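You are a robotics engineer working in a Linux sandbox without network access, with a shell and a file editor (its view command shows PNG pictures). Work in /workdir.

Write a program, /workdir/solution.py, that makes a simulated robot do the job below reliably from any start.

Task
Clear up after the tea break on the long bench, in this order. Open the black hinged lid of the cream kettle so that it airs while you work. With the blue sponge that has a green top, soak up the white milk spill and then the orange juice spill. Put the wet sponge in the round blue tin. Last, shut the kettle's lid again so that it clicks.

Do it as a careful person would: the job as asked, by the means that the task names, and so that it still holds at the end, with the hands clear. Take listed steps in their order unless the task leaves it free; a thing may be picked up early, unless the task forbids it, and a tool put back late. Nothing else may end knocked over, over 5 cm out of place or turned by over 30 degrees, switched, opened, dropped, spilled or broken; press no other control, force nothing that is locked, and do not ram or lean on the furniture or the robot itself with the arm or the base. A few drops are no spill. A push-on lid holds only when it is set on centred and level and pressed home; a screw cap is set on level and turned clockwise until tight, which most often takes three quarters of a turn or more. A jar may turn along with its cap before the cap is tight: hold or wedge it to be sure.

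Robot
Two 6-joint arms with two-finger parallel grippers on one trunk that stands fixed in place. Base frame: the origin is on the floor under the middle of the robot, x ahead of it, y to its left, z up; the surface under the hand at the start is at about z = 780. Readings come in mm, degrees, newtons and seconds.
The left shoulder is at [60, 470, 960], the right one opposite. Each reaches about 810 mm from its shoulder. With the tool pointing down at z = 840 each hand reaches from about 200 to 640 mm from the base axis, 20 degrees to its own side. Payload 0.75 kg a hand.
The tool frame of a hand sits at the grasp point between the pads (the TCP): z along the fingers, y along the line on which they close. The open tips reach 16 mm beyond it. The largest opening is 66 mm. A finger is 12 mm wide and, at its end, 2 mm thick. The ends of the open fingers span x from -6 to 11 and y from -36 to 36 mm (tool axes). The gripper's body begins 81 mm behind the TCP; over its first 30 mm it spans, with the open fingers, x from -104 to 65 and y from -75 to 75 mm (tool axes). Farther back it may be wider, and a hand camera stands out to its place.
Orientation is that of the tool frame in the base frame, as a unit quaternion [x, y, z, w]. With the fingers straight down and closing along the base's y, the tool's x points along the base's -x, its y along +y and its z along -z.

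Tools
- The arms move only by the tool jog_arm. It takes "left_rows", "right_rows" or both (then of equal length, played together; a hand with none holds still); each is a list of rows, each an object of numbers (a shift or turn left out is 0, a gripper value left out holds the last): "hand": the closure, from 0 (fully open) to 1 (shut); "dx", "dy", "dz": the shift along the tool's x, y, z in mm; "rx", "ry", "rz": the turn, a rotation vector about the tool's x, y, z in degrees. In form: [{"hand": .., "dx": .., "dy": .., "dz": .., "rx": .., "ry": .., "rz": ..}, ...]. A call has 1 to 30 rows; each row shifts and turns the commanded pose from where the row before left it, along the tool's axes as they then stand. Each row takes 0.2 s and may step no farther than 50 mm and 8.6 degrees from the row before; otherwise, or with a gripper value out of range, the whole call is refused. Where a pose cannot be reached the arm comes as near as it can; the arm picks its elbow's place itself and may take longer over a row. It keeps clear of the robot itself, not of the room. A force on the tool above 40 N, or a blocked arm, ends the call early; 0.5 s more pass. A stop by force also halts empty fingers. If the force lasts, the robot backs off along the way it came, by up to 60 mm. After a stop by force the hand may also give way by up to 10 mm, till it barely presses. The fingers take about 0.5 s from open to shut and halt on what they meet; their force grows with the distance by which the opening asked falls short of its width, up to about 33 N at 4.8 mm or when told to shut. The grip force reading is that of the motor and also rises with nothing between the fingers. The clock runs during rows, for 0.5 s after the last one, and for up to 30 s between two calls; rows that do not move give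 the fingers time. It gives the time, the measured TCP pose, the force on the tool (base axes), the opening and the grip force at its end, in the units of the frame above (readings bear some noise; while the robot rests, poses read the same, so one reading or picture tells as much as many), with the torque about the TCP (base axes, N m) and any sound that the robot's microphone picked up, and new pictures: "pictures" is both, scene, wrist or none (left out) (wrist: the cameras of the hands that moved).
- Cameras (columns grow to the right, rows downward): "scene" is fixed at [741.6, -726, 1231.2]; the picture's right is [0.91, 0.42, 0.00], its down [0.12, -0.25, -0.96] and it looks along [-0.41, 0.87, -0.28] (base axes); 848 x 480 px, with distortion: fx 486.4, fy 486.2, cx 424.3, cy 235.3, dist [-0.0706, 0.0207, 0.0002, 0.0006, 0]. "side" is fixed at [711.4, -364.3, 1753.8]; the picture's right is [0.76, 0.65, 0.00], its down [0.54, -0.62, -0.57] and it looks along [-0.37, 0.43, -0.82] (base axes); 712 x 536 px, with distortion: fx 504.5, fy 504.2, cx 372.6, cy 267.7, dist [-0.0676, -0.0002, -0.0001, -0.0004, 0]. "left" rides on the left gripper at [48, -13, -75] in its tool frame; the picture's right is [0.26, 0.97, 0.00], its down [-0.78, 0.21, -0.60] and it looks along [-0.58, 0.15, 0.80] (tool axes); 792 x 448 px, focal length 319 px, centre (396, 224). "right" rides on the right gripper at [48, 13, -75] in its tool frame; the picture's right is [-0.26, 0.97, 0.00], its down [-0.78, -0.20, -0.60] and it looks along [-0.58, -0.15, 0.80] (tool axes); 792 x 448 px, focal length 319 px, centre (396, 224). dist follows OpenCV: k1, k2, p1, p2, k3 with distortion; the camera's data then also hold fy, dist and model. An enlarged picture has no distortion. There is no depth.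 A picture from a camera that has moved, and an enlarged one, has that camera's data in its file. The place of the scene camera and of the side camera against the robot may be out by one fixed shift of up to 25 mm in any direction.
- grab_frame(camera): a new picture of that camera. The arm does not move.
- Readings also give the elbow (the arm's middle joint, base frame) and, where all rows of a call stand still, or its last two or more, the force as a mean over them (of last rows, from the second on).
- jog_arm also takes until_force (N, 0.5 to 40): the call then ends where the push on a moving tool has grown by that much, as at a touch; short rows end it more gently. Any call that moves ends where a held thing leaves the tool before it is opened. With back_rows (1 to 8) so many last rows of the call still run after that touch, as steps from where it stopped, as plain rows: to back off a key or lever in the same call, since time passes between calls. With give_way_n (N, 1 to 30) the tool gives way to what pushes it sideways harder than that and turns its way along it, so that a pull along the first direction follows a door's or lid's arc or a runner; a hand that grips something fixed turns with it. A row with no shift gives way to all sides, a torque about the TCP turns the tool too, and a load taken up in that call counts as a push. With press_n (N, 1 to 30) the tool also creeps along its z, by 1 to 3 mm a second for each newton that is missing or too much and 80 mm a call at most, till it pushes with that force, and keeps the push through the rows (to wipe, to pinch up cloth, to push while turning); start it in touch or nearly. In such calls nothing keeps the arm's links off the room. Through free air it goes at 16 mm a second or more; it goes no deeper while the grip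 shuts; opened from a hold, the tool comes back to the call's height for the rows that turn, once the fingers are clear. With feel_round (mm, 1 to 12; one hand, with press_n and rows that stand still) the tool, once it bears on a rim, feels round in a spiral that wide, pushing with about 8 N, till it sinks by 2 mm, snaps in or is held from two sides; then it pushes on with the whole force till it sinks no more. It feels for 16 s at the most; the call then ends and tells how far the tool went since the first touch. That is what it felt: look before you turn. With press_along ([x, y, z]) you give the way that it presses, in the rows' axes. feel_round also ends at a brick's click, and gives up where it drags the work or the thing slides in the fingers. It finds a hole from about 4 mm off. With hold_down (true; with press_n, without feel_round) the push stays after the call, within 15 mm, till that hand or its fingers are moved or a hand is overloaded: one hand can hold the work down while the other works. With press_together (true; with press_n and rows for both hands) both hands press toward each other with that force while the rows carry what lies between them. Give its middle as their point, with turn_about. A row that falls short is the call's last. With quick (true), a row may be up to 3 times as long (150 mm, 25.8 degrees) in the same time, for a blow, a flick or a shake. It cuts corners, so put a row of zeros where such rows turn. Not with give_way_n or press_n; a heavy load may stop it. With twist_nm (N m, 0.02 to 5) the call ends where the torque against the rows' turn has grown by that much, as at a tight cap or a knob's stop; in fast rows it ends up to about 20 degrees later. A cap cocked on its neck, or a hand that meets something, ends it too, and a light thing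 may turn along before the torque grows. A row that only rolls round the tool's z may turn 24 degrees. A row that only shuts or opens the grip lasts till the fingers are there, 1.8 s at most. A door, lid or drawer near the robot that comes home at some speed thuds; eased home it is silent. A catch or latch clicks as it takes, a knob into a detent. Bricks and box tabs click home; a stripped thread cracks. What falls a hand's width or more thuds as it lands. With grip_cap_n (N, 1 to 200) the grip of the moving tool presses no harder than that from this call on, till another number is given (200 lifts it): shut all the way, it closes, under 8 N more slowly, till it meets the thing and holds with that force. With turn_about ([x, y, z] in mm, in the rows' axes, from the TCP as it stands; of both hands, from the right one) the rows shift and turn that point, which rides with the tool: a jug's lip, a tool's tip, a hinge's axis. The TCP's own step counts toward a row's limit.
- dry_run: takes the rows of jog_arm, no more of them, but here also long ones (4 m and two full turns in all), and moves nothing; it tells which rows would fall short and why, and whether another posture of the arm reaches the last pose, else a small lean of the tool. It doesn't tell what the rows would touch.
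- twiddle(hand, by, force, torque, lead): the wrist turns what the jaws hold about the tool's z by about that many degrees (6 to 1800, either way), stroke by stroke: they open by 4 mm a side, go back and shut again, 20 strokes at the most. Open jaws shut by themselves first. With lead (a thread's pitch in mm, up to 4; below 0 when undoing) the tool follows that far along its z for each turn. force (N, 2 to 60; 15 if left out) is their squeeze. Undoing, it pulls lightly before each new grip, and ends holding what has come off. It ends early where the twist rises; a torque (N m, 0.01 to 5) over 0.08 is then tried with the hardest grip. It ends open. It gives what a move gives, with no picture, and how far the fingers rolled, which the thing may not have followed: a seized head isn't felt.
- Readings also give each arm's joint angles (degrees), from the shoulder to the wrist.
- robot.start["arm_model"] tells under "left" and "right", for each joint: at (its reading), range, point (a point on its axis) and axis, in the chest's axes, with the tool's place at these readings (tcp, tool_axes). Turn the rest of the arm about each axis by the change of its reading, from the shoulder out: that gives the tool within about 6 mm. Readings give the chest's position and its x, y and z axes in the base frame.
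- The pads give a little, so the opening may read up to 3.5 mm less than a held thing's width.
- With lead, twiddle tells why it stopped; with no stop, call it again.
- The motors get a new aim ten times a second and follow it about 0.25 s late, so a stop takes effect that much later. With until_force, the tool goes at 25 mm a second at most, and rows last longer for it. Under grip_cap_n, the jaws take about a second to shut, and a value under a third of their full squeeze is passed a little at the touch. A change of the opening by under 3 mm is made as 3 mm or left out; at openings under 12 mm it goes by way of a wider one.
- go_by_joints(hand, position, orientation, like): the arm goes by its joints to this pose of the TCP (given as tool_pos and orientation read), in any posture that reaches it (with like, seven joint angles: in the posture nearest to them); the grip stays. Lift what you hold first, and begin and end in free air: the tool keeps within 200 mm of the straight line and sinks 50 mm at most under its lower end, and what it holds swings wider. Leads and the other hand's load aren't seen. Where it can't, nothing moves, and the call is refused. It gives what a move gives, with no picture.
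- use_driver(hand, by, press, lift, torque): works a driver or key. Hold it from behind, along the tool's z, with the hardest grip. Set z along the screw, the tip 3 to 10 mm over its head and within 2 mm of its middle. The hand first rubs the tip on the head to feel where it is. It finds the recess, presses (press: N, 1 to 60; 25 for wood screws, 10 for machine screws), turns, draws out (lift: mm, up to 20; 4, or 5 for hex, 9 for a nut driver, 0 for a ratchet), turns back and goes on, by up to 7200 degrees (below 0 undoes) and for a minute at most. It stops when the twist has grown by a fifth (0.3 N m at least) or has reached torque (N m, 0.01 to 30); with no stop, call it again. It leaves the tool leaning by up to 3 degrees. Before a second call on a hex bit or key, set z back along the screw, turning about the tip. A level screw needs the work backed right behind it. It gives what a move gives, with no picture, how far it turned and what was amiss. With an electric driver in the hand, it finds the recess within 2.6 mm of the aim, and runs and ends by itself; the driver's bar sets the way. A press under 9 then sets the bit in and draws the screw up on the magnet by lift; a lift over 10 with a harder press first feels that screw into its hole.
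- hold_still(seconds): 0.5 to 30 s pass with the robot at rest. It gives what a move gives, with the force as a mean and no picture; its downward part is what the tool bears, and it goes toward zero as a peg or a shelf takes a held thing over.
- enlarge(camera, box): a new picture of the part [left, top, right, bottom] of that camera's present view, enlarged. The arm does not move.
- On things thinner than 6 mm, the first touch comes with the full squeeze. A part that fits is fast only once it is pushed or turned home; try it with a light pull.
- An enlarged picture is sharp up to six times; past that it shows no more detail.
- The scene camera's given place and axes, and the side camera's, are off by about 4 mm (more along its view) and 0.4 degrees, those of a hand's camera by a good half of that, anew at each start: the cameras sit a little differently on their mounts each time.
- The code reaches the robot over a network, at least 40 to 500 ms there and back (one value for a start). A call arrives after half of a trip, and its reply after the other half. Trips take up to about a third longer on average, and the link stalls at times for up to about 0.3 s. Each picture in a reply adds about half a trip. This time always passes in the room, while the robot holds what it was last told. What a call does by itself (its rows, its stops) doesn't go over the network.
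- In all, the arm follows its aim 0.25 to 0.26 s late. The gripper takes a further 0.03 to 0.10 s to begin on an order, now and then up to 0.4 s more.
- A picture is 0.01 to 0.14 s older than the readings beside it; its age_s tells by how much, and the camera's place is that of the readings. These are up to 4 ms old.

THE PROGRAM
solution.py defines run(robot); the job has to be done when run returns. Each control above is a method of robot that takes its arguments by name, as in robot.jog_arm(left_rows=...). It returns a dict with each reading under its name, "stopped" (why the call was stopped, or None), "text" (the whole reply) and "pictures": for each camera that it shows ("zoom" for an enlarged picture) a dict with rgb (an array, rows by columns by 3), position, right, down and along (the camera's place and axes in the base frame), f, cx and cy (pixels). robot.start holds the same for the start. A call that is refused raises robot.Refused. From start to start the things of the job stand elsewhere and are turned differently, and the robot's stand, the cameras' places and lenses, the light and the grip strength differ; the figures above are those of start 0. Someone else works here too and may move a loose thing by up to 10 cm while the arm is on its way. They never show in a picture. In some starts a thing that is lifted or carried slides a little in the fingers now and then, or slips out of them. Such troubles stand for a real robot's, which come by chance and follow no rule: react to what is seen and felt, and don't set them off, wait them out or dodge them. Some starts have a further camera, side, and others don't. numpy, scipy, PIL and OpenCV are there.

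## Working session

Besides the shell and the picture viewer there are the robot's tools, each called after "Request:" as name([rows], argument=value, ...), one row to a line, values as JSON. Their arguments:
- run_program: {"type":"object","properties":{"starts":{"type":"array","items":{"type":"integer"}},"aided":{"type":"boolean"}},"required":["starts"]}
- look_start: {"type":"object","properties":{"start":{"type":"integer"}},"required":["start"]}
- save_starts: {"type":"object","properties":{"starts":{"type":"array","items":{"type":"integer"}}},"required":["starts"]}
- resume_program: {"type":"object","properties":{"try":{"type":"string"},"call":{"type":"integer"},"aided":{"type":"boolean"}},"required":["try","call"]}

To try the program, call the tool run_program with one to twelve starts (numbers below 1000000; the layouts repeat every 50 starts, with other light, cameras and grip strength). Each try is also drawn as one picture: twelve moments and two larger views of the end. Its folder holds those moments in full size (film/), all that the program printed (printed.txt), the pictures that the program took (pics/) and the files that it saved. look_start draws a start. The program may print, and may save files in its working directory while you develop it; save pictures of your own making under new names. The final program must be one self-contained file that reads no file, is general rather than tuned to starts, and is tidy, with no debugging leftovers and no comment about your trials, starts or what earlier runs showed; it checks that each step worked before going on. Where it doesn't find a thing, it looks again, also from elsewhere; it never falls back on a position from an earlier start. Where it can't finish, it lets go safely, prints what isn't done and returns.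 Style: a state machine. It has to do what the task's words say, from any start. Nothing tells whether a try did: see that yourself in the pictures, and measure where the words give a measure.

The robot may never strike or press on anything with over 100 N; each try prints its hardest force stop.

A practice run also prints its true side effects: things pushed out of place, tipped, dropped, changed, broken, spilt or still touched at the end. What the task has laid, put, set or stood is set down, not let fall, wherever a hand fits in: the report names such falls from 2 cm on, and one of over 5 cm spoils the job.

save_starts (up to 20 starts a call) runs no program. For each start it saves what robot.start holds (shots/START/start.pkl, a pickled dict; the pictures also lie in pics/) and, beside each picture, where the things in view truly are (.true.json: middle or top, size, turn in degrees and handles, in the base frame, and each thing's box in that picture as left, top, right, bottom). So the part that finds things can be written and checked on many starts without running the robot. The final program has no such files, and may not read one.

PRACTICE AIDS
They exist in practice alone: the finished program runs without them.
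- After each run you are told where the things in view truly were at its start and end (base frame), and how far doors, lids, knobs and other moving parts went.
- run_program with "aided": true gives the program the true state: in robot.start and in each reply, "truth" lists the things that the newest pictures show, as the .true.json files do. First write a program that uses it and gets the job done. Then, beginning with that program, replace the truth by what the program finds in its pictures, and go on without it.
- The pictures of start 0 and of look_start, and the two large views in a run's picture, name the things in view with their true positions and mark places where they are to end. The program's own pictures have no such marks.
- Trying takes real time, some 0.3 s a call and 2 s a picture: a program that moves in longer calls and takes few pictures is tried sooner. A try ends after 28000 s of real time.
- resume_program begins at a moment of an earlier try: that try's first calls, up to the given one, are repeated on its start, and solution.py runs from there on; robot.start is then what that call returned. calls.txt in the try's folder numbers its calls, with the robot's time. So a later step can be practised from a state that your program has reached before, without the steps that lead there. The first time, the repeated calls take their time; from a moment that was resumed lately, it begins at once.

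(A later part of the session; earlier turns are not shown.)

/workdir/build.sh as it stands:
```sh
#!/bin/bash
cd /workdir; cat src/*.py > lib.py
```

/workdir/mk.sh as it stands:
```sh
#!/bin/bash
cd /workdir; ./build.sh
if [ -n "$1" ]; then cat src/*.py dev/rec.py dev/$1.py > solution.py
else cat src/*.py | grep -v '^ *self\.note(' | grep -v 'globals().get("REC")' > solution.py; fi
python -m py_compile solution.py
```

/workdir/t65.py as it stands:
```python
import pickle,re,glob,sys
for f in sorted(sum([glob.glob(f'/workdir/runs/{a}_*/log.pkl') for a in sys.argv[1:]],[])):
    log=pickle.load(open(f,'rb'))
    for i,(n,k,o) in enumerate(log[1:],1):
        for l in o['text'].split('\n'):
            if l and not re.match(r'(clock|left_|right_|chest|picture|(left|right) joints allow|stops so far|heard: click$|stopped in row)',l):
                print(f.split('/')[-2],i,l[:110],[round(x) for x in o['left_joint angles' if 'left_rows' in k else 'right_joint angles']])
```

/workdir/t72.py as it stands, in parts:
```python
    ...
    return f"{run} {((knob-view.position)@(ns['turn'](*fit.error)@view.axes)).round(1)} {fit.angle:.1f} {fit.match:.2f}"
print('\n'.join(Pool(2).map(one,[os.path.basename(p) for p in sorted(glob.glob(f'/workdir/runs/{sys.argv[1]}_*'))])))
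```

Request:
run_program(starts=[1023,1055,1007,1009,1016,1029,1057,1059,1066,1079,1123,1155])

```text
start 1023: the program ran to its end; ended at 71 s after 31 calls; force stops 0; side effects: none; picture: runs/049_start1023/film.png
truly, at the start (base frame, mm): kettle lid middle [330.0, -154.0, 979.0], turned to -0.0 degrees (shut 0.0, open 82.0); sponge middle [270.0, 195.0, 796.0]; biscuit tin middle [595.0, -111.0, 822.0], turned 15.0 degrees; kettle middle [330.0, -182.0, 878.0], turned -90.0 degrees; kettle switch middle [233.0, -206.0, 802.0], turned to -0.0 degrees (shut 0.0, open 14.0); yellow pot middle [350.0, -340.0, 830.0], turned 180.0 degrees
truly, at the end (base frame, mm): kettle lid middle [331.0, -204.0, 1036.0], turned to 82.0 degrees (shut 0.0, open 82.0); sponge middle [270.0, 195.0, 796.0]; biscuit tin middle [595.0, -111.0, 822.0], turned 15.0 degrees; yellow pot middle [350.0, -340.0, 830.0], turned 180.0 degrees; old television middle [623.0, 740.0, 1272.0], turned -90.0 degrees
truly, parts that move: kettle lid turns from 0 (shut) to 82 (open) degrees: -0 at the start, -0 to 82 on the way, 82 at the end; kettle switch turns from 0 (shut) to 14 (open) degrees: -0 at the start, -0 to -0 on the way, 0 at the end
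lean 14
All done.

start 1055: the program ran to its end; ended at 91 s after 38 calls; force stops 0; side effects: none; picture: runs/049_start1055/film.png
truly, at the start (base frame, mm): kettle lid middle [330.0, -154.0, 979.0], turned to -0.0 degrees (shut 0.0, open 82.0); sponge middle [301.0, 214.0, 796.0]; biscuit tin middle [575.0, -58.0, 822.0], turned -117.0 degrees; kettle middle [330.0, -182.0, 878.0], turned -90.0 degrees; kettle switch middle [233.0, -206.0, 802.0], turned to -0.0 degrees (shut 0.0, open 14.0); yellow pot middle [350.0, -340.0, 830.0], turned 180.0 degrees
truly, at the end (base frame, mm): kettle lid middle [331.0, -204.0, 1036.0], turned to 81.9 degrees (shut 0.0, open 82.0); sponge middle [301.0, 214.0, 796.0]; biscuit tin middle [575.0, -58.0, 822.0], turned -117.0 degrees; yellow pot middle [350.0, -340.0, 830.0], turned 180.0 degrees; old television middle [623.0, 740.0, 1272.0], turned -90.0 degrees
truly, parts that move: kettle lid turns from 0 (shut) to 82 (open) degrees: -0 at the start, -0 to 81.9 on the way, 81.9 at the end; kettle switch turns from 0 (shut) to 14 (open) degrees: -0 at the start, -0 to -0 on the way, 0 at the end
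lean 14
All done.

start 1007: the program ran to its end; ended at 106 s after 37 calls; force stops 0; side effects: none; picture: runs/049_start1007/film.png
truly, at the start (base frame, mm): kettle lid middle [331.0, -153.0, 979.0], turned to -0.0 degrees (shut 0.0, open 82.0); sponge middle [246.0, 297.0, 796.0]; biscuit tin middle [575.0, -21.0, 822.0], turned 125.0 degrees; yellow pot middle [350.0, -340.0, 830.0], turned -180.0 degrees; kettle middle [330.0, -181.0, 878.0], turned -90.0 degrees; power board middle [490.0, -630.0, 813.0], turned -87.0 degrees; kettle switch middle [233.0, -205.0, 802.0], turned to -0.0 degrees (shut 0.0, open 14.0)
truly, at the end (base frame, mm): kettle lid middle [331.0, -204.0, 1036.0], turned to 82.0 degrees (shut 0.0, open 82.0); sponge middle [246.0, 297.0, 796.0]; biscuit tin middle [575.0, -21.0, 822.0], turned 125.0 degrees; yellow pot middle [350.0, -340.0, 830.0], turned -180.0 degrees; old television middle [622.0, 740.0, 1272.0], turned -90.0 degrees
truly, parts that move: kettle lid turns from 0 (shut) to 82 (open) degrees: -0 at the start, -0 to 82 on the way, 82 at the end; kettle switch turns from 0 (shut) to 14 (open) degrees: -0 at the start, -0 to -0 on the way, 0 at the end
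lean 14
All done.

start 1009: the program ran to its end; ended at 71 s after 32 calls; force stops 0; side effects: none; picture: runs/049_start1009/film.png
truly, at the start (base frame, mm): kettle lid middle [331.0, -153.0, 979.0], turned to -0.0 degrees (shut 0.0, open 82.0); sponge middle [322.0, 333.0, 796.0]; biscuit tin middle [583.0, -22.0, 822.0], turned -112.0 degrees; kettle middle [330.0, -181.0, 878.0], turned -90.0 degrees; kettle switch middle [233.0, -205.0, 802.0], turned to -0.0 degrees (shut 0.0, open 14.0); yellow pot middle [350.0, -340.0, 830.0], turned -180.0 degrees
truly, at the end (base frame, mm): kettle lid middle [331.0, -204.0, 1036.0], turned to 82.0 degrees (shut 0.0, open 82.0); sponge middle [322.0, 333.0, 796.0]; biscuit tin middle [583.0, -22.0, 822.0], turned -112.0 degrees; yellow pot middle [350.0, -340.0, 830.0], turned -180.0 degrees; old television middle [622.0, 740.0, 1272.0], turned -90.0 degrees
truly, parts that move: kettle lid turns from 0 (shut) to 82 (open) degrees: -0 at the start, -0 to 82 on the way, 82 at the end; kettle switch turns from 0 (shut) to 14 (open) degrees: -0 at the start, -0 to -0 on the way, 0 at the end
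lean 20
All done.

start 1016: the program ran to its end; ended at 85 s after 32 calls; force stops 0; side effects: none; picture: runs/049_start1016/film.png
truly, at the start (base frame, mm): kettle lid middle [331.0, -153.0, 979.0], turned to -0.0 degrees (shut 0.0, open 82.0); sponge middle [290.0, 189.0, 796.0]; biscuit tin middle [593.0, 17.0, 822.0], turned -35.0 degrees; kettle middle [330.0, -181.0, 878.0], turned -90.0 degrees; kettle switch middle [233.0, -205.0, 802.0], turned to -0.0 degrees (shut 0.0, open 14.0); yellow pot middle [350.0, -340.0, 830.0], turned -180.0 degrees
truly, at the end (base frame, mm): kettle lid middle [331.0, -204.0, 1036.0], turned to 81.8 degrees (shut 0.0, open 82.0); sponge middle [290.0, 189.0, 796.0]; biscuit tin middle [593.0, 17.0, 822.0], turned -35.0 degrees; yellow pot middle [350.0, -340.0, 830.0], turned -180.0 degrees; old television middle [622.0, 740.0, 1272.0], turned -90.0 degrees
truly, parts that move: kettle lid turns from 0 (shut) to 82 (open) degrees: -0 at the start, -0 to 81.8 on the way, 81.8 at the end; kettle switch turns from 0 (shut) to 14 (open) degrees: -0 at the start, -0 to -0 on the way, 0 at the end
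lean 14
All done.

start 1029: the program ran to its end; ended at 76 s after 33 calls; force stops 0; side effects: none; picture: runs/049_start1029/film.png
truly, at the start (base frame, mm): kettle lid middle [330.0, -154.0, 979.0], turned to -0.0 degrees (shut 0.0, open 82.0); sponge middle [247.0, 181.0, 796.0]; biscuit tin middle [596.0, -54.0, 822.0], turned -13.0 degrees; kettle middle [330.0, -182.0, 878.0], turned -90.0 degrees; kettle switch middle [233.0, -206.0, 802.0], turned to -0.0 degrees (shut 0.0, open 14.0); yellow pot middle [350.0, -340.0, 830.0], turned 180.0 degrees
truly, at the end (base frame, mm): kettle lid middle [331.0, -204.0, 1036.0], turned to 82.0 degrees (shut 0.0, open 82.0); sponge middle [247.0, 181.0, 796.0]; biscuit tin middle [596.0, -54.0, 822.0], turned -13.0 degrees; yellow pot middle [350.0, -340.0, 830.0], turned 180.0 degrees; old television middle [623.0, 740.0, 1272.0], turned -90.0 degrees
truly, parts that move: kettle lid turns from 0 (shut) to 82 (open) degrees: -0 at the start, -0 to 82 on the way, 82 at the end; kettle switch turns from 0 (shut) to 14 (open) degrees: -0 at the start, -0 to -0 on the way, 0 at the end
lean 14
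All done.

start 1057: the program ran to its end; ended at 72 s after 33 calls; force stops 0; side effects: none; picture: runs/049_start1057/film.png
truly, at the start (base frame, mm): kettle lid middle [330.0, -154.0, 979.0], turned to -0.0 degrees (shut 0.0, open 82.0); sponge middle [246.0, 297.0, 796.0]; biscuit tin middle [575.0, -21.0, 822.0], turned 125.0 degrees; kettle middle [330.0, -182.0, 878.0], turned -90.0 degrees; kettle switch middle [233.0, -206.0, 802.0], turned to -0.0 degrees (shut 0.0, open 14.0); yellow pot middle [350.0, -340.0, 830.0], turned 180.0 degrees
truly, at the end (base frame, mm): kettle lid middle [331.0, -204.0, 1036.0], turned to 82.0 degrees (shut 0.0, open 82.0); sponge middle [246.0, 297.0, 796.0]; biscuit tin middle [575.0, -21.0, 822.0], turned 125.0 degrees; yellow pot middle [350.0, -340.0, 830.0], turned 180.0 degrees; old television middle [623.0, 740.0, 1272.0], turned -90.0 degrees
truly, parts that move: kettle lid turns from 0 (shut) to 82 (open) degrees: -0 at the start, -0 to 82 on the way, 82 at the end; kettle switch turns from 0 (shut) to 14 (open) degrees: -0 at the start, -0 to -0 on the way, 0 at the end
lean 14
All done.

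start 1059: the program ran to its end; ended at 80 s after 36 calls; force stops 0; side effects: none; picture: runs/049_start1059/film.png
truly, at the start (base frame, mm): kettle lid middle [330.0, -154.0, 979.0], turned to -0.0 degrees (shut 0.0, open 82.0); sponge middle [322.0, 333.0, 796.0]; biscuit tin middle [583.0, -22.0, 822.0], turned -112.0 degrees; kettle middle [330.0, -182.0, 878.0], turned -90.0 degrees; kettle switch middle [233.0, -206.0, 802.0], turned to -0.0 degrees (shut 0.0, open 14.0); yellow pot middle [350.0, -340.0, 830.0], turned 180.0 degrees
truly, at the end (base frame, mm): kettle lid middle [331.0, -205.0, 1036.0], turned to 82.0 degrees (shut 0.0, open 82.0); sponge middle [322.0, 333.0, 796.0]; biscuit tin middle [583.0, -22.0, 822.0], turned -112.0 degrees; yellow pot middle [350.0, -340.0, 830.0], turned 180.0 degrees; old television middle [623.0, 740.0, 1272.0], turned -90.0 degrees
truly, parts that move: kettle lid turns from 0 (shut) to 82 (open) degrees: -0 at the start, -0 to 82 on the way, 82 at the end; kettle switch turns from 0 (shut) to 14 (open) degrees: -0 at the start, -0 to -0 on the way, 0 at the end
lean 14
All done.

start 1066: the program ran to its end; ended at 73 s after 35 calls; force stops 0; side effects: none; picture: runs/049_start1066/film.png
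truly, at the start (base frame, mm): kettle lid middle [331.0, -153.0, 979.0], turned to -0.0 degrees (shut 0.0, open 82.0); sponge middle [290.0, 189.0, 796.0]; biscuit tin middle [593.0, 17.0, 822.0], turned -35.0 degrees; kettle middle [330.0, -181.0, 878.0], turned -90.0 degrees; kettle switch middle [233.0, -205.0, 802.0], turned to -0.0 degrees (shut 0.0, open 14.0); yellow pot middle [350.0, -340.0, 830.0], turned -180.0 degrees
truly, at the end (base frame, mm): kettle lid middle [331.0, -204.0, 1036.0], turned to 82.0 degrees (shut 0.0, open 82.0); sponge middle [290.0, 189.0, 796.0]; biscuit tin middle [593.0, 17.0, 822.0], turned -35.0 degrees; yellow pot middle [350.0, -340.0, 830.0], turned -180.0 degrees; old television middle [622.0, 740.0, 1272.0], turned -90.0 degrees
truly, parts that move: kettle lid turns from 0 (shut) to 82 (open) degrees: -0 at the start, -0 to 82 on the way, 82 at the end; kettle switch turns from 0 (shut) to 14 (open) degrees: -0 at the start, -0 to -0 on the way, 0 at the end
lean 14
All done.

start 1079: the program ran to its end; ended at 77 s after 34 calls; force stops 0; side effects: none; picture: runs/049_start1079/film.png
truly, at the start (base frame, mm): kettle lid middle [330.0, -154.0, 979.0], turned to -0.0 degrees (shut 0.0, open 82.0); sponge middle [247.0, 181.0, 796.0]; biscuit tin middle [596.0, -54.0, 822.0], turned -13.0 degrees; kettle middle [330.0, -182.0, 878.0], turned -90.0 degrees; kettle switch middle [233.0, -206.0, 802.0], turned to -0.0 degrees (shut 0.0, open 14.0); yellow pot middle [350.0, -340.0, 830.0], turned 180.0 degrees
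truly, at the end (base frame, mm): kettle lid middle [331.0, -205.0, 1036.0], turned to 82.0 degrees (shut 0.0, open 82.0); sponge middle [247.0, 181.0, 796.0]; biscuit tin middle [596.0, -54.0, 822.0], turned -13.0 degrees; yellow pot middle [350.0, -340.0, 830.0], turned 180.0 degrees; old television middle [623.0, 740.0, 1272.0], turned -90.0 degrees
truly, parts that move: kettle lid turns from 0 (shut) to 82 (open) degrees: -0 at the start, -0 to 82 on the way, 82 at the end; kettle switch turns from 0 (shut) to 14 (open) degrees: -0 at the start, -0 to -0 on the way, 0 at the end
lean 20
All done.

start 1123: the program ran to its end; ended at 78 s after 33 calls; force stops 0; side effects: none; picture: runs/049_start1123/film.png
truly, at the start (base frame, mm): kettle lid middle [331.0, -153.0, 979.0], turned to -0.0 degrees (shut 0.0, open 82.0); sponge middle [270.0, 195.0, 796.0]; biscuit tin middle [595.0, -111.0, 822.0], turned 15.0 degrees; kettle middle [330.0, -181.0, 878.0], turned -90.0 degrees; kettle switch middle [233.0, -205.0, 802.0], turned to -0.0 degrees (shut 0.0, open 14.0); yellow pot middle [350.0, -340.0, 830.0], turned -180.0 degrees
truly, at the end (base frame, mm): kettle lid middle [331.0, -204.0, 1036.0], turned to 82.0 degrees (shut 0.0, open 82.0); sponge middle [270.0, 195.0, 796.0]; biscuit tin middle [595.0, -111.0, 822.0], turned 15.0 degrees; yellow pot middle [350.0, -340.0, 830.0], turned -180.0 degrees; old television middle [622.0, 740.0, 1272.0], turned -90.0 degrees
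truly, parts that move: kettle lid turns from 0 (shut) to 82 (open) degrees: -0 at the start, -0 to 82 on the way, 82 at the end; kettle switch turns from 0 (shut) to 14 (open) degrees: -0 at the start, -0 to -0 on the way, 0 at the end
lean 20
All done.

start 1155: the program ran to its end; ended at 82 s after 36 calls; force stops 0; side effects: none; picture: runs/049_start1155/film.png
truly, at the start (base frame, mm): kettle lid middle [330.0, -154.0, 979.0], turned to -0.0 degrees (shut 0.0, open 82.0); sponge middle [301.0, 214.0, 796.0]; biscuit tin middle [575.0, -58.0, 822.0], turned -117.0 degrees; kettle middle [330.0, -182.0, 878.0], turned -90.0 degrees; kettle switch middle [233.0, -206.0, 802.0], turned to -0.0 degrees (shut 0.0, open 14.0); yellow pot middle [350.0, -340.0, 830.0], turned 180.0 degrees
truly, at the end (base frame, mm): kettle lid middle [331.0, -204.0, 1036.0], turned to 81.9 degrees (shut 0.0, open 82.0); sponge middle [301.0, 214.0, 796.0]; biscuit tin middle [575.0, -58.0, 822.0], turned -117.0 degrees; yellow pot middle [350.0, -340.0, 830.0], turned 180.0 degrees; old television middle [623.0, 740.0, 1272.0], turned -90.0 degrees
truly, parts that move: kettle lid turns from 0 (shut) to 82 (open) degrees: -0 at the start, -0 to 81.9 on the way, 81.9 at the end; kettle switch turns from 0 (shut) to 14 (open) degrees: -0 at the start, -0 to -0 on the way, 0 at the end
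lean 20
All done.
```

```bash
cd /workdir && python t65.py 049; ./mk.sh && cp solution.py sol_final2.py && wc -l solution.py && awk 'length>130' solution.py | wc -l; grep -n -i -E "note\(|truth|REC\b|open\(|pickle|start [0-9]|trial|debug|runs?/" solution.py; tail -4 solution.py; sed -n '/def pry_catch/,/def unhook/p' solution.py
```

```text
1815 solution.py
0


def run(robot):
    Job(robot).run()
    def pry_catch(self):
        """The catch is stronger than the kettle is heavy, so it is levered open from the spout, not pulled."""
        arm = self.lid_arm
        stance = self.first_in_reach(product((-90, 90), (8, 14, 20, 26)), lambda stance: Kettle.spout_pose(stance, 30, 9))
        self.travel_to(arm, *self.kettle_pose(*Kettle.spout_pose(stance, 70)))
        arm.grip(0, grip_cap_n=200)
        self.engaged = arm
        fit = self.line_up(arm, Kettle.spout_pose(stance, 32), [0], 3.5)
        arm.through([fit.reading(*Kettle.spout_pose(stance, -2))], 8, touching=True)
        self.calibration.moved("kettle")
        seated = best_fit(arm.look(), Kettle, scattered(fit.state, 16, 0.6))
        short = seated.fingertip()[2] - Kettle.SPOUT_FLOOR[2]
        if short > 5:
            raise Trouble("the fingertips did not get into the spout")
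        depth = 2 if short < 1 else 5
        if depth > 2:
            arm.through([fit.reading(*Kettle.spout_pose(stance, -depth))], 8, touching=True)
        arm.grip(16)
        for lever in range(3, 28, 3):
            arm.through([fit.reading(*Kettle.spout_pose(stance, -depth, lever))], 8, touching=True)
            if arm.gap > 1.5 + 3 * min(self.visits[self.pry_catch], 4):
                break
        arm.grip(0, 2)
        arm.through([fit.reading(*Kettle.spout_pose(stance, 22, lever))], 12, touching=True)
        drawn = best_fit(arm.look(), Kettle, np.vstack([scattered([*fit.state[:6], angle], 8) for angle in (2, 10)]), 4.0)
        hooked = drawn.fingertip()[0] < Kettle.LID_FRONT + 6
        if hooked:
            self.unhook(drawn)
        else:
            arm.back_off(8, 28)
        self.engaged = None
        return self.find_kettle if hooked else self.raise_lid

    def unhook(self, fit):
```

Request:
run_program(starts=[40,41,42,43,44,45,46,47,48,49])

```text
start 40: the program ran to its end; ended at 358 s after 140 calls; force stops 0; side effects: none; picture: runs/050_start40/film.png
truly, at the start (base frame, mm): kettle lid middle [331.0, -253.0, 979.0], turned to -0.0 degrees (shut 0.0, open 82.0); sponge middle [311.0, 301.0, 796.0]; biscuit tin middle [597.0, -213.0, 822.0], turned 26.0 degrees; kettle middle [330.0, -281.0, 878.0], turned -90.0 degrees; old television middle [622.0, 640.0, 1272.0], turned -90.0 degrees; kettle switch middle [233.0, -305.0, 802.0], turned to -0.0 degrees (shut 0.0, open 14.0); yellow pot middle [350.0, -440.0, 830.0], turned -180.0 degrees
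truly, at the end (base frame, mm): kettle lid middle [331.0, -255.0, 979.0], turned to -0.0 degrees (shut 0.0, open 82.0); sponge middle [576.0, -206.0, 800.0]; biscuit tin middle [597.0, -213.0, 822.0], turned 26.0 degrees; old television middle [622.0, 640.0, 1272.0], turned -90.0 degrees; yellow pot middle [350.0, -440.0, 830.0], turned -180.0 degrees; kettle middle [330.0, -283.0, 878.0], turned -89.0 degrees; kettle switch middle [234.0, -309.0, 802.0], turned to 0.0 degrees (shut 0.0, open 14.0)
truly, parts that move: kettle lid turns from 0 (shut) to 82 (open) degrees: -0 at the start, -0 to 81.7 on the way, -0 at the end; kettle switch turns from 0 (shut) to 14 (open) degrees: -0 at the start, -0 to -0 on the way, 0 at the end
All done.

start 41: the program ran to its end; ended at 378 s after 146 calls; force stops 0; side effects: none; picture: runs/050_start41/film.png
truly, at the start (base frame, mm): kettle lid middle [330.0, -254.0, 979.0], turned to -0.0 degrees (shut 0.0, open 82.0); sponge middle [287.0, 293.0, 796.0]; biscuit tin middle [556.0, -150.0, 822.0], turned 2.0 degrees; kettle middle [330.0, -282.0, 878.0], turned -90.0 degrees; old television middle [623.0, 640.0, 1272.0], turned -90.0 degrees; kettle switch middle [233.0, -306.0, 802.0], turned to -0.0 degrees (shut 0.0, open 14.0); yellow pot middle [350.0, -440.0, 830.0], turned 180.0 degrees
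truly, at the end (base frame, mm): kettle lid middle [333.0, -254.0, 979.0], turned to -0.0 degrees (shut 0.0, open 82.0); sponge middle [526.0, -145.0, 800.0]; biscuit tin middle [556.0, -150.0, 822.0], turned 2.0 degrees; old television middle [623.0, 640.0, 1272.0], turned -90.0 degrees; yellow pot middle [350.0, -440.0, 830.0], turned 180.0 degrees; kettle middle [334.0, -282.0, 878.0], turned -88.0 degrees; kettle switch middle [238.0, -310.0, 802.0], turned to 0.0 degrees (shut 0.0, open 14.0)
truly, parts that move: kettle lid turns from 0 (shut) to 82 (open) degrees: -0 at the start, -0 to 81.9 on the way, -0 at the end; kettle switch turns from 0 (shut) to 14 (open) degrees: -0 at the start, -0 to -0 on the way, 0 at the end
All done.

start 42: the program ran to its end; ended at 399 s after 152 calls; force stops 0; side effects: sponge was let fall 4 cm into its place; picture: runs/050_start42/film.png
truly, at the start (base frame, mm): kettle lid middle [380.0, -254.0, 979.0], turned to -0.0 degrees (shut 0.0, open 82.0); sponge middle [376.0, 291.0, 796.0]; biscuit tin middle [647.0, -64.0, 822.0], turned 51.0 degrees; kettle middle [380.0, -282.0, 878.0], turned -90.0 degrees; kettle switch middle [283.0, -306.0, 802.0], turned to -0.0 degrees (shut 0.0, open 14.0); yellow pot middle [400.0, -440.0, 830.0], turned 180.0 degrees
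truly, at the end (base frame, mm): kettle lid middle [381.0, -255.0, 979.0], turned to -0.0 degrees (shut 0.0, open 82.0); sponge middle [626.0, -55.0, 800.0]; biscuit tin middle [645.0, -63.0, 822.0], turned 50.0 degrees; yellow pot middle [400.0, -440.0, 830.0], turned 180.0 degrees; kettle middle [382.0, -283.0, 878.0], turned -88.0 degrees; old television middle [673.0, 640.0, 1272.0], turned -90.0 degrees; kettle switch middle [286.0, -311.0, 802.0], turned to 0.0 degrees (shut 0.0, open 14.0)
truly, parts that move: kettle lid turns from 0 (shut) to 82 (open) degrees: -0 at the start, -0 to 82 on the way, -0 at the end; kettle switch turns from 0 (shut) to 14 (open) degrees: -0 at the start, -0 to -0 on the way, 0 at the end
put_away: the hand does not get down into the tin
All done.

start 43: the program ran to its end; ended at 346 s after 129 calls; force stops 0; side effects: none; picture: runs/050_start43/film.png
truly, at the start (base frame, mm): kettle lid middle [330.0, -304.0, 979.0], turned to -0.0 degrees (shut 0.0, open 82.0); sponge middle [338.0, 215.0, 796.0]; biscuit tin middle [561.0, -112.0, 822.0], turned 66.0 degrees; kettle middle [330.0, -332.0, 878.0], turned -90.0 degrees; old television middle [623.0, 590.0, 1272.0], turned -90.0 degrees; kettle switch middle [233.0, -356.0, 802.0], turned to -0.0 degrees (shut 0.0, open 14.0); yellow pot middle [350.0, -490.0, 830.0], turned 180.0 degrees
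truly, at the end (base frame, mm): kettle lid middle [331.0, -306.0, 979.0], turned to -0.0 degrees (shut 0.0, open 82.0); sponge middle [577.0, -115.0, 800.0]; biscuit tin middle [561.0, -112.0, 822.0], turned 66.0 degrees; old television middle [623.0, 590.0, 1272.0], turned -90.0 degrees; yellow pot middle [350.0, -490.0, 830.0], turned 180.0 degrees; kettle middle [331.0, -334.0, 878.0], turned -89.0 degrees; kettle switch middle [235.0, -359.0, 802.0], turned to 0.0 degrees (shut 0.0, open 14.0)
truly, parts that move: kettle lid turns from 0 (shut) to 82 (open) degrees: -0 at the start, -0 to 82 on the way, -0 at the end; kettle switch turns from 0 (shut) to 14 (open) degrees: -0 at the start, -0 to -0 on the way, 0 at the end
All done.

start 44: the program ran to its end; ended at 390 s after 135 calls; force stops 0; side effects: none; picture: runs/050_start44/film.png
truly, at the start (base frame, mm): kettle lid middle [331.0, -253.0, 979.0], turned to -0.0 degrees (shut 0.0, open 82.0); sponge middle [382.0, 251.0, 796.0]; biscuit tin middle [567.0, -221.0, 822.0], turned 106.0 degrees; kettle middle [330.0, -281.0, 878.0], turned -90.0 degrees; old television middle [622.0, 640.0, 1272.0], turned -90.0 degrees; kettle switch middle [233.0, -305.0, 802.0], turned to -0.0 degrees (shut 0.0, open 14.0); yellow pot middle [350.0, -440.0, 830.0], turned -180.0 degrees
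truly, at the end (base frame, mm): kettle lid middle [330.0, -255.0, 979.0], turned to -0.0 degrees (shut 0.0, open 82.0); sponge middle [560.0, -191.0, 800.0]; biscuit tin middle [567.0, -221.0, 822.0], turned 106.0 degrees; yellow pot middle [350.0, -440.0, 830.0], turned -180.0 degrees; old television middle [622.0, 640.0, 1272.0], turned -90.0 degrees; kettle middle [330.0, -283.0, 878.0], turned -88.0 degrees; kettle switch middle [235.0, -311.0, 802.0], turned to 0.0 degrees (shut 0.0, open 14.0)
truly, parts that move: kettle lid turns from 0 (shut) to 82 (open) degrees: -0 at the start, -0 to 81.9 on the way, -0 at the end; kettle switch turns from 0 (shut) to 14 (open) degrees: -0 at the start, -0 to -0 on the way, 0 at the end
All done.

start 45: the program ran to its end; ended at 260 s after 104 calls; force stops 0; side effects: sponge was let fall 3 cm into its place; picture: runs/050_start45/film.png
truly, at the start (base frame, mm): kettle lid middle [330.0, -254.0, 979.0], turned to -0.0 degrees (shut 0.0, open 82.0); sponge middle [318.0, 257.0, 796.0]; biscuit tin middle [587.0, -44.0, 822.0], turned -12.0 degrees; kettle middle [330.0, -282.0, 878.0], turned -90.0 degrees; old television middle [623.0, 640.0, 1272.0], turned -90.0 degrees; kettle switch middle [233.0, -306.0, 802.0], turned to -0.0 degrees (shut 0.0, open 14.0); yellow pot middle [350.0, -440.0, 830.0], turned 180.0 degrees
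truly, at the end (base frame, mm): kettle lid middle [331.0, -254.0, 979.0], turned to -0.0 degrees (shut 0.0, open 82.0); sponge middle [614.0, -70.0, 800.0]; biscuit tin middle [585.0, -43.0, 822.0], turned -13.0 degrees; old television middle [623.0, 640.0, 1272.0], turned -90.0 degrees; yellow pot middle [350.0, -440.0, 830.0], turned 180.0 degrees; kettle middle [331.0, -282.0, 878.0], turned -89.0 degrees; kettle switch middle [235.0, -308.0, 802.0], turned to 0.0 degrees (shut 0.0, open 14.0)
truly, parts that move: kettle lid turns from 0 (shut) to 82 (open) degrees: -0 at the start, -0 to 82 on the way, -0 at the end; kettle switch turns from 0 (shut) to 14 (open) degrees: -0 at the start, -0 to -0 on the way, 0 at the end
All done.

start 46: the program ran to its end; ended at 331 s after 129 calls; force stops 6, the hardest at 40 N; side effects: sponge was let fall 2 cm into its place; picture: runs/050_start46/film.png
truly, at the start (base frame, mm): kettle lid middle [380.0, -204.0, 979.0], turned to -0.0 degrees (shut 0.0, open 82.0); sponge middle [455.0, 298.0, 796.0]; biscuit tin middle [618.0, -27.0, 822.0], turned -110.0 degrees; kettle middle [380.0, -232.0, 878.0], turned -90.0 degrees; kettle switch middle [283.0, -256.0, 802.0], turned to -0.0 degrees (shut 0.0, open 14.0); yellow pot middle [400.0, -390.0, 830.0], turned 180.0 degrees
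truly, at the end (base frame, mm): kettle lid middle [380.0, -205.0, 979.0], turned to -0.0 degrees (shut 0.0, open 82.0); sponge middle [625.0, -19.0, 800.0]; biscuit tin middle [615.0, -26.0, 822.0], turned -108.0 degrees; yellow pot middle [400.0, -390.0, 830.0], turned 180.0 degrees; kettle middle [381.0, -233.0, 878.0], turned -88.0 degrees; kettle switch middle [286.0, -261.0, 802.0], turned to 0.0 degrees (shut 0.0, open 14.0); old television middle [673.0, 690.0, 1272.0], turned -90.0 degrees
truly, parts that move: kettle lid turns from 0 (shut) to 82 (open) degrees: -0 at the start, -0 to 82 on the way, -0 at the end; kettle switch turns from 0 (shut) to 14 (open) degrees: -0 at the start, -0 to -0 on the way, 0 at the end
All done.

start 47: the program ran to its end; ended at 451 s after 146 calls; force stops 0; side effects: none; picture: runs/050_start47/film.png
truly, at the start (base frame, mm): kettle lid middle [380.0, -254.0, 979.0], turned to -0.0 degrees (shut 0.0, open 82.0); sponge middle [383.0, 313.0, 796.0]; biscuit tin middle [583.0, -170.0, 822.0], turned 93.0 degrees; kettle middle [380.0, -282.0, 878.0], turned -90.0 degrees; kettle switch middle [283.0, -306.0, 802.0], turned to -0.0 degrees (shut 0.0, open 14.0)
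truly, at the end (base frame, mm): kettle lid middle [383.0, -252.0, 979.0], turned to -0.0 degrees (shut 0.0, open 82.0); sponge middle [595.0, -172.0, 800.0]; biscuit tin middle [583.0, -170.0, 822.0], turned 93.0 degrees; yellow pot middle [400.0, -440.0, 830.0], turned 180.0 degrees; kettle middle [383.0, -280.0, 878.0], turned -89.0 degrees; old television middle [673.0, 640.0, 1272.0], turned -90.0 degrees; kettle switch middle [287.0, -306.0, 802.0], turned to 0.0 degrees (shut 0.0, open 14.0)
truly, parts that move: kettle lid turns from 0 (shut) to 82 (open) degrees: -0 at the start, -0 to 82 on the way, -0 at the end; kettle switch turns from 0 (shut) to 14 (open) degrees: -0 at the start, -0 to -0 on the way, 0 at the end
All done.

start 48: the program ran to its end; ended at 256 s after 107 calls; force stops 0; side effects: none; picture: runs/050_start48/film.png
truly, at the start (base frame, mm): kettle lid middle [380.0, -254.0, 979.0], turned to -0.0 degrees (shut 0.0, open 82.0); sponge middle [307.0, 320.0, 796.0]; biscuit tin middle [575.0, -38.0, 822.0], turned 93.0 degrees; kettle middle [380.0, -282.0, 878.0], turned -90.0 degrees; kettle switch middle [283.0, -306.0, 802.0], turned to -0.0 degrees (shut 0.0, open 14.0); old television middle [673.0, 640.0, 1272.0], turned -90.0 degrees
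truly, at the end (base frame, mm): kettle lid middle [382.0, -253.0, 979.0], turned to -0.0 degrees (shut 0.0, open 82.0); sponge middle [594.0, -59.0, 800.0]; biscuit tin middle [574.0, -37.0, 822.0], turned 93.0 degrees; yellow pot middle [400.0, -440.0, 830.0], turned 180.0 degrees; kettle middle [382.0, -281.0, 878.0], turned -90.0 degrees; old television middle [673.0, 640.0, 1272.0], turned -90.0 degrees; kettle switch middle [285.0, -306.0, 802.0], turned to 0.0 degrees (shut 0.0, open 14.0)
truly, parts that move: kettle lid turns from 0 (shut) to 82 (open) degrees: -0 at the start, -0 to 82 on the way, -0 at the end; kettle switch turns from 0 (shut) to 14 (open) degrees: -0 at the start, -0 to -0 on the way, 0 at the end
All done.

start 49: the program ran to its end; ended at 391 s after 145 calls; force stops 0; side effects: none; picture: runs/050_start49/film.png
truly, at the start (base frame, mm): kettle lid middle [330.0, -304.0, 979.0], turned to -0.0 degrees (shut 0.0, open 82.0); sponge middle [260.0, 184.0, 796.0]; biscuit tin middle [596.0, -118.0, 822.0], turned -170.0 degrees; old television middle [623.0, 590.0, 1272.0], turned -90.0 degrees; kettle middle [330.0, -332.0, 878.0], turned -90.0 degrees; kettle switch middle [233.0, -356.0, 802.0], turned to -0.0 degrees (shut 0.0, open 14.0)
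truly, at the end (base frame, mm): kettle lid middle [332.0, -304.0, 979.0], turned to -0.0 degrees (shut 0.0, open 82.0); sponge middle [601.0, -119.0, 800.0]; biscuit tin middle [596.0, -118.0, 822.0], turned -170.0 degrees; old television middle [623.0, 590.0, 1272.0], turned -90.0 degrees; yellow pot middle [350.0, -490.0, 830.0], turned 180.0 degrees; kettle middle [332.0, -332.0, 878.0], turned -89.0 degrees; kettle switch middle [235.0, -357.0, 802.0], turned to 0.0 degrees (shut 0.0, open 14.0)
truly, parts that move: kettle lid turns from 0 (shut) to 82 (open) degrees: -0 at the start, -0 to 81.9 on the way, -0 at the end; kettle switch turns from 0 (shut) to 14 (open) degrees: -0 at the start, -0 to -0 on the way, 0 at the end
All done.
```

```bash
cd /workdir; ls runs/050_start42/film; ls runs/050_start42/pics | grep png | tr '\n' ' '; echo; cat > t76.py <<'E'
import sys,glob,cv2,numpy as np
ims=[]
for d in sorted(glob.glob(f'runs/{sys.argv[1]}_*')):
    fs=sorted(f for f in glob.glob(d+'/film/*') if f.endswith(('png','jpg')))
    pair=[]
    for f in (fs[0],fs[11]):
        im=cv2.imread(f); h,w=im.shape[:2]; im=im[int(h*.42):,int(w*.2):int(w*.85)]
        pair.append(cv2.resize((255*(im/255)**.75).astype(np.uint8),(400,200)))
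    im=np.hstack(pair); cv2.putText(im,d.split('start')[1],(6,22),0,.8,(0,0,255),2); ims.append(im)
if len(ims)%2: ims.append(ims[0]*0)
cv2.imwrite('v/spills.png',np.vstack([np.hstack(ims[k:k+2]) for k in range(0,len(ims),2)]))
E
python t76.py 050; grep -n -i -E "stop|force" runs/050_start46/calls.txt | cut -c1-220 | head -20; head -3 runs/050_start46/calls.txt | cut -c1-200
```

```text
00_0s.png
01_22s.png
02_42s.png
03_64s.png
04_105s.png
05_124s.png
06_152s.png
07_196s.png
08_247s.png
09_300s.png
10_354s.png
11_399s.png
000_left.png 000_right.png 000_scene.png 000_side.png 004_right.png 006_right.png 009_right.png 017_right.png 022_right.png 026_right.png 031_right.png 036_right.png 039_left.png 040_left.png 044_right.png 048_left.png 052_left.png 058_left.png 074_right.png 085_right.png 090_right.png 109_left.png 111_left.png 113_left.png 117_right.png 121_right.png 124_right.png 127_right.png 130_right.png 139_left.png 149_right.png 151_right.png 154_right.png 157_right.png 159_right.png 163_right.png 166_right.png 174_right.png 176_right.png 
1 5.8 s jog_arm
2 9.3 s jog_arm
3 10.7 s jog_arm
```

View /workdir/v/spills.png

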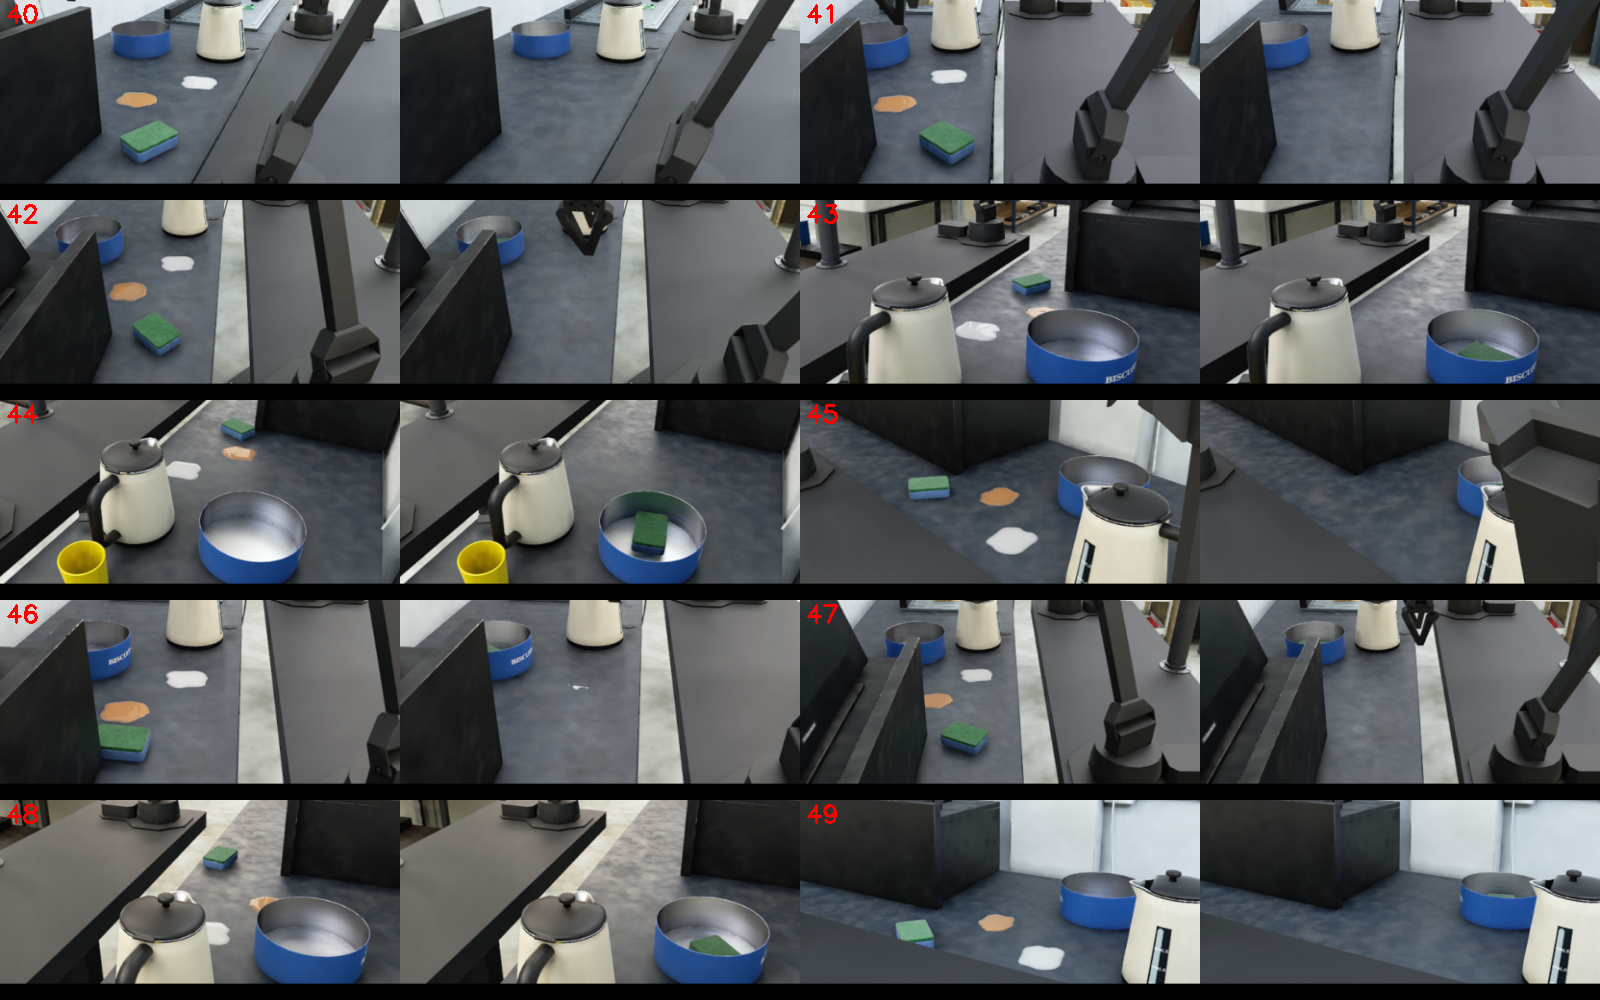

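View /workdir/runs/050_start46/film.png

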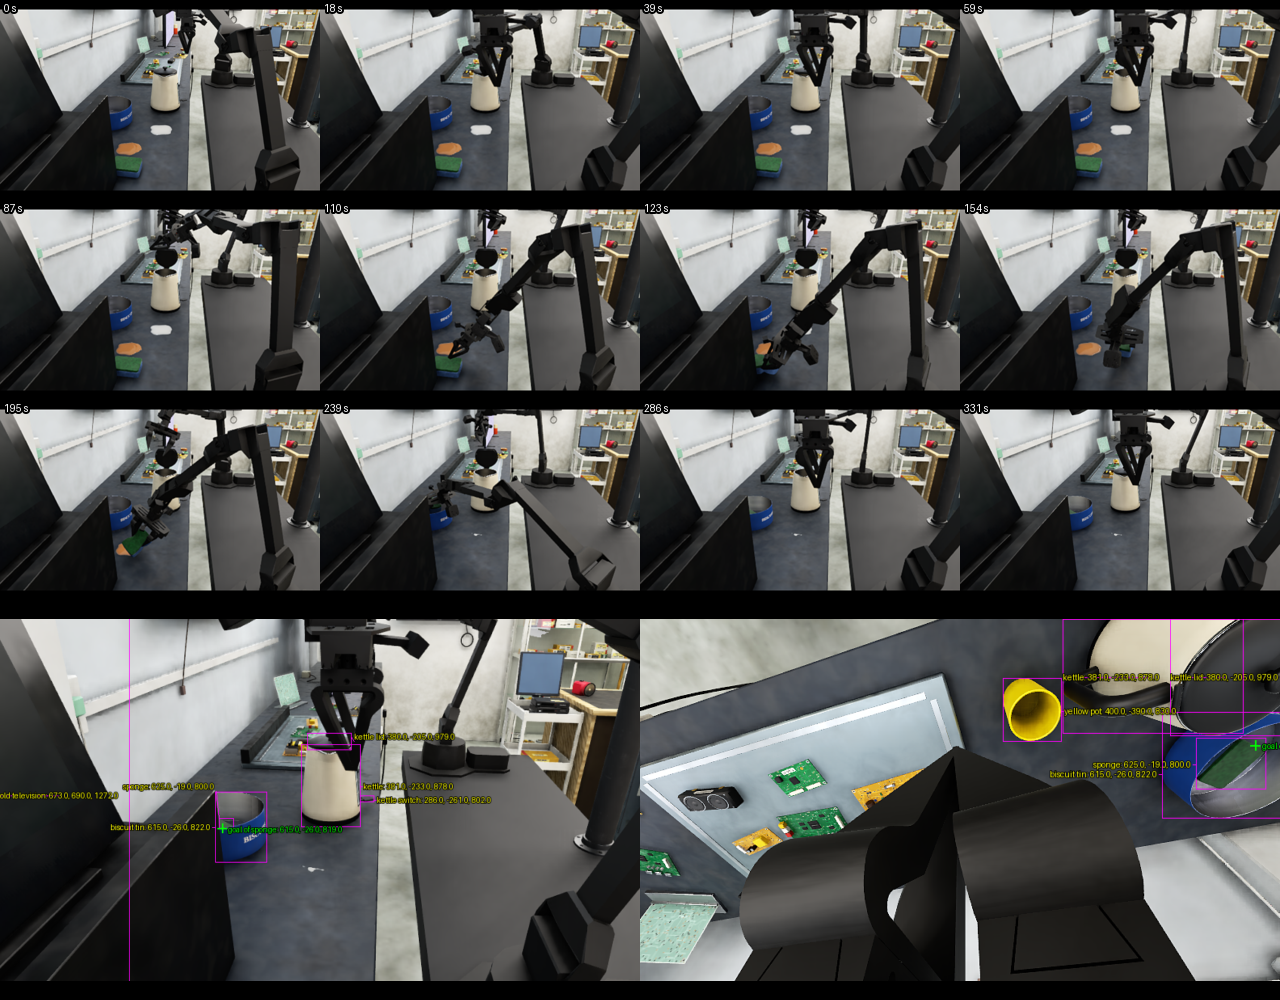

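```bash
cd /workdir && ls runs/050_start46/pics | grep png | tr '\n' ' '; echo; awk '{printf "%s:%s ", $1,$2}' runs/050_start46/calls.txt; ./mk.sh d2; cp solution.py sol_051.py
```

```text
000_left.png 000_right.png 000_scene.png 000_side.png 005_right.png 008_right.png 011_right.png 019_right.png 024_right.png 027_right.png 032_right.png 037_right.png 040_left.png 044_right.png 045_left.png 048_left.png 052_left.png 056_left.png 062_left.png 080_right.png 089_right.png 100_right.png 105_right.png 115_left.png 117_left.png 119_left.png 130_right.png 132_right.png 136_right.png 140_right.png 149_right.png 151_right.png 
1:5.8 2:9.3 3:10.7 4:11.7 5:14.1 6:15.1 7:17.9 8:18.9 9:25.1 10:26.6 11:27.8 12:29.2 13:30.8 14:31.8 15:33.5 16:39.2 17:40.5 18:41.5 19:44.5 20:45.4 21:48.9 22:52.3 23:54.1 24:55.0 25:59.2 26:60.4 27:61.9 28:62.9 29:69.8 30:70.9 31:76.1 32:77.2 33:78.1 34:81.0 35:86.8 36:87.8 37:98.1 38:99.1 39:100.0 40:102.9 41:103.8 42:104.7 43:106.7 44:107.7 45:108.7 46:109.7 47:110.7 48:116.3 49:118.5 50:120.0 51:121.5 52:122.7 53:131.9 54:135.2 55:141.9 56:146.5 57:148.2 58:153.9 59:156.2 60:157.1 61:158.4 62:163.9 63:170.7 64:177.2 65:179.0 66:183.7 67:184.6 68:185.9 69:194.6 70:196.8 71:203.6 72:208.4 73:209.9 74:214.3 75:215.9 76:216.8 77:218.1 78:225.8 79:230.0 80:230.9 81:233.8 82:235.1 83:236.0 84:239.0 85:240.5 86:241.4 87:242.8 88:244.9 89:245.8 90:247.2 91:248.1 92:249.4 93:250.3 94:251.3 95:252.9 96:254.7 97:256.3 98:258.3 99:266.8 100:268.2 101:271.6 102:272.5 103:277.0 104:277.9 105:285.7 106:286.6 107:287.6 108:291.2 109:292.2 110:293.1 111:294.1 112:298.3 113:299.7 114:303.0 115:306.6 116:307.7 117:309.4 118:312.3 119:313.2 120:315.8 121:316.7 122:320.1 123:321.6 124:322.6 125:323.5 126:324.4 127:326.3 128:327.3 129:330.6 
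```

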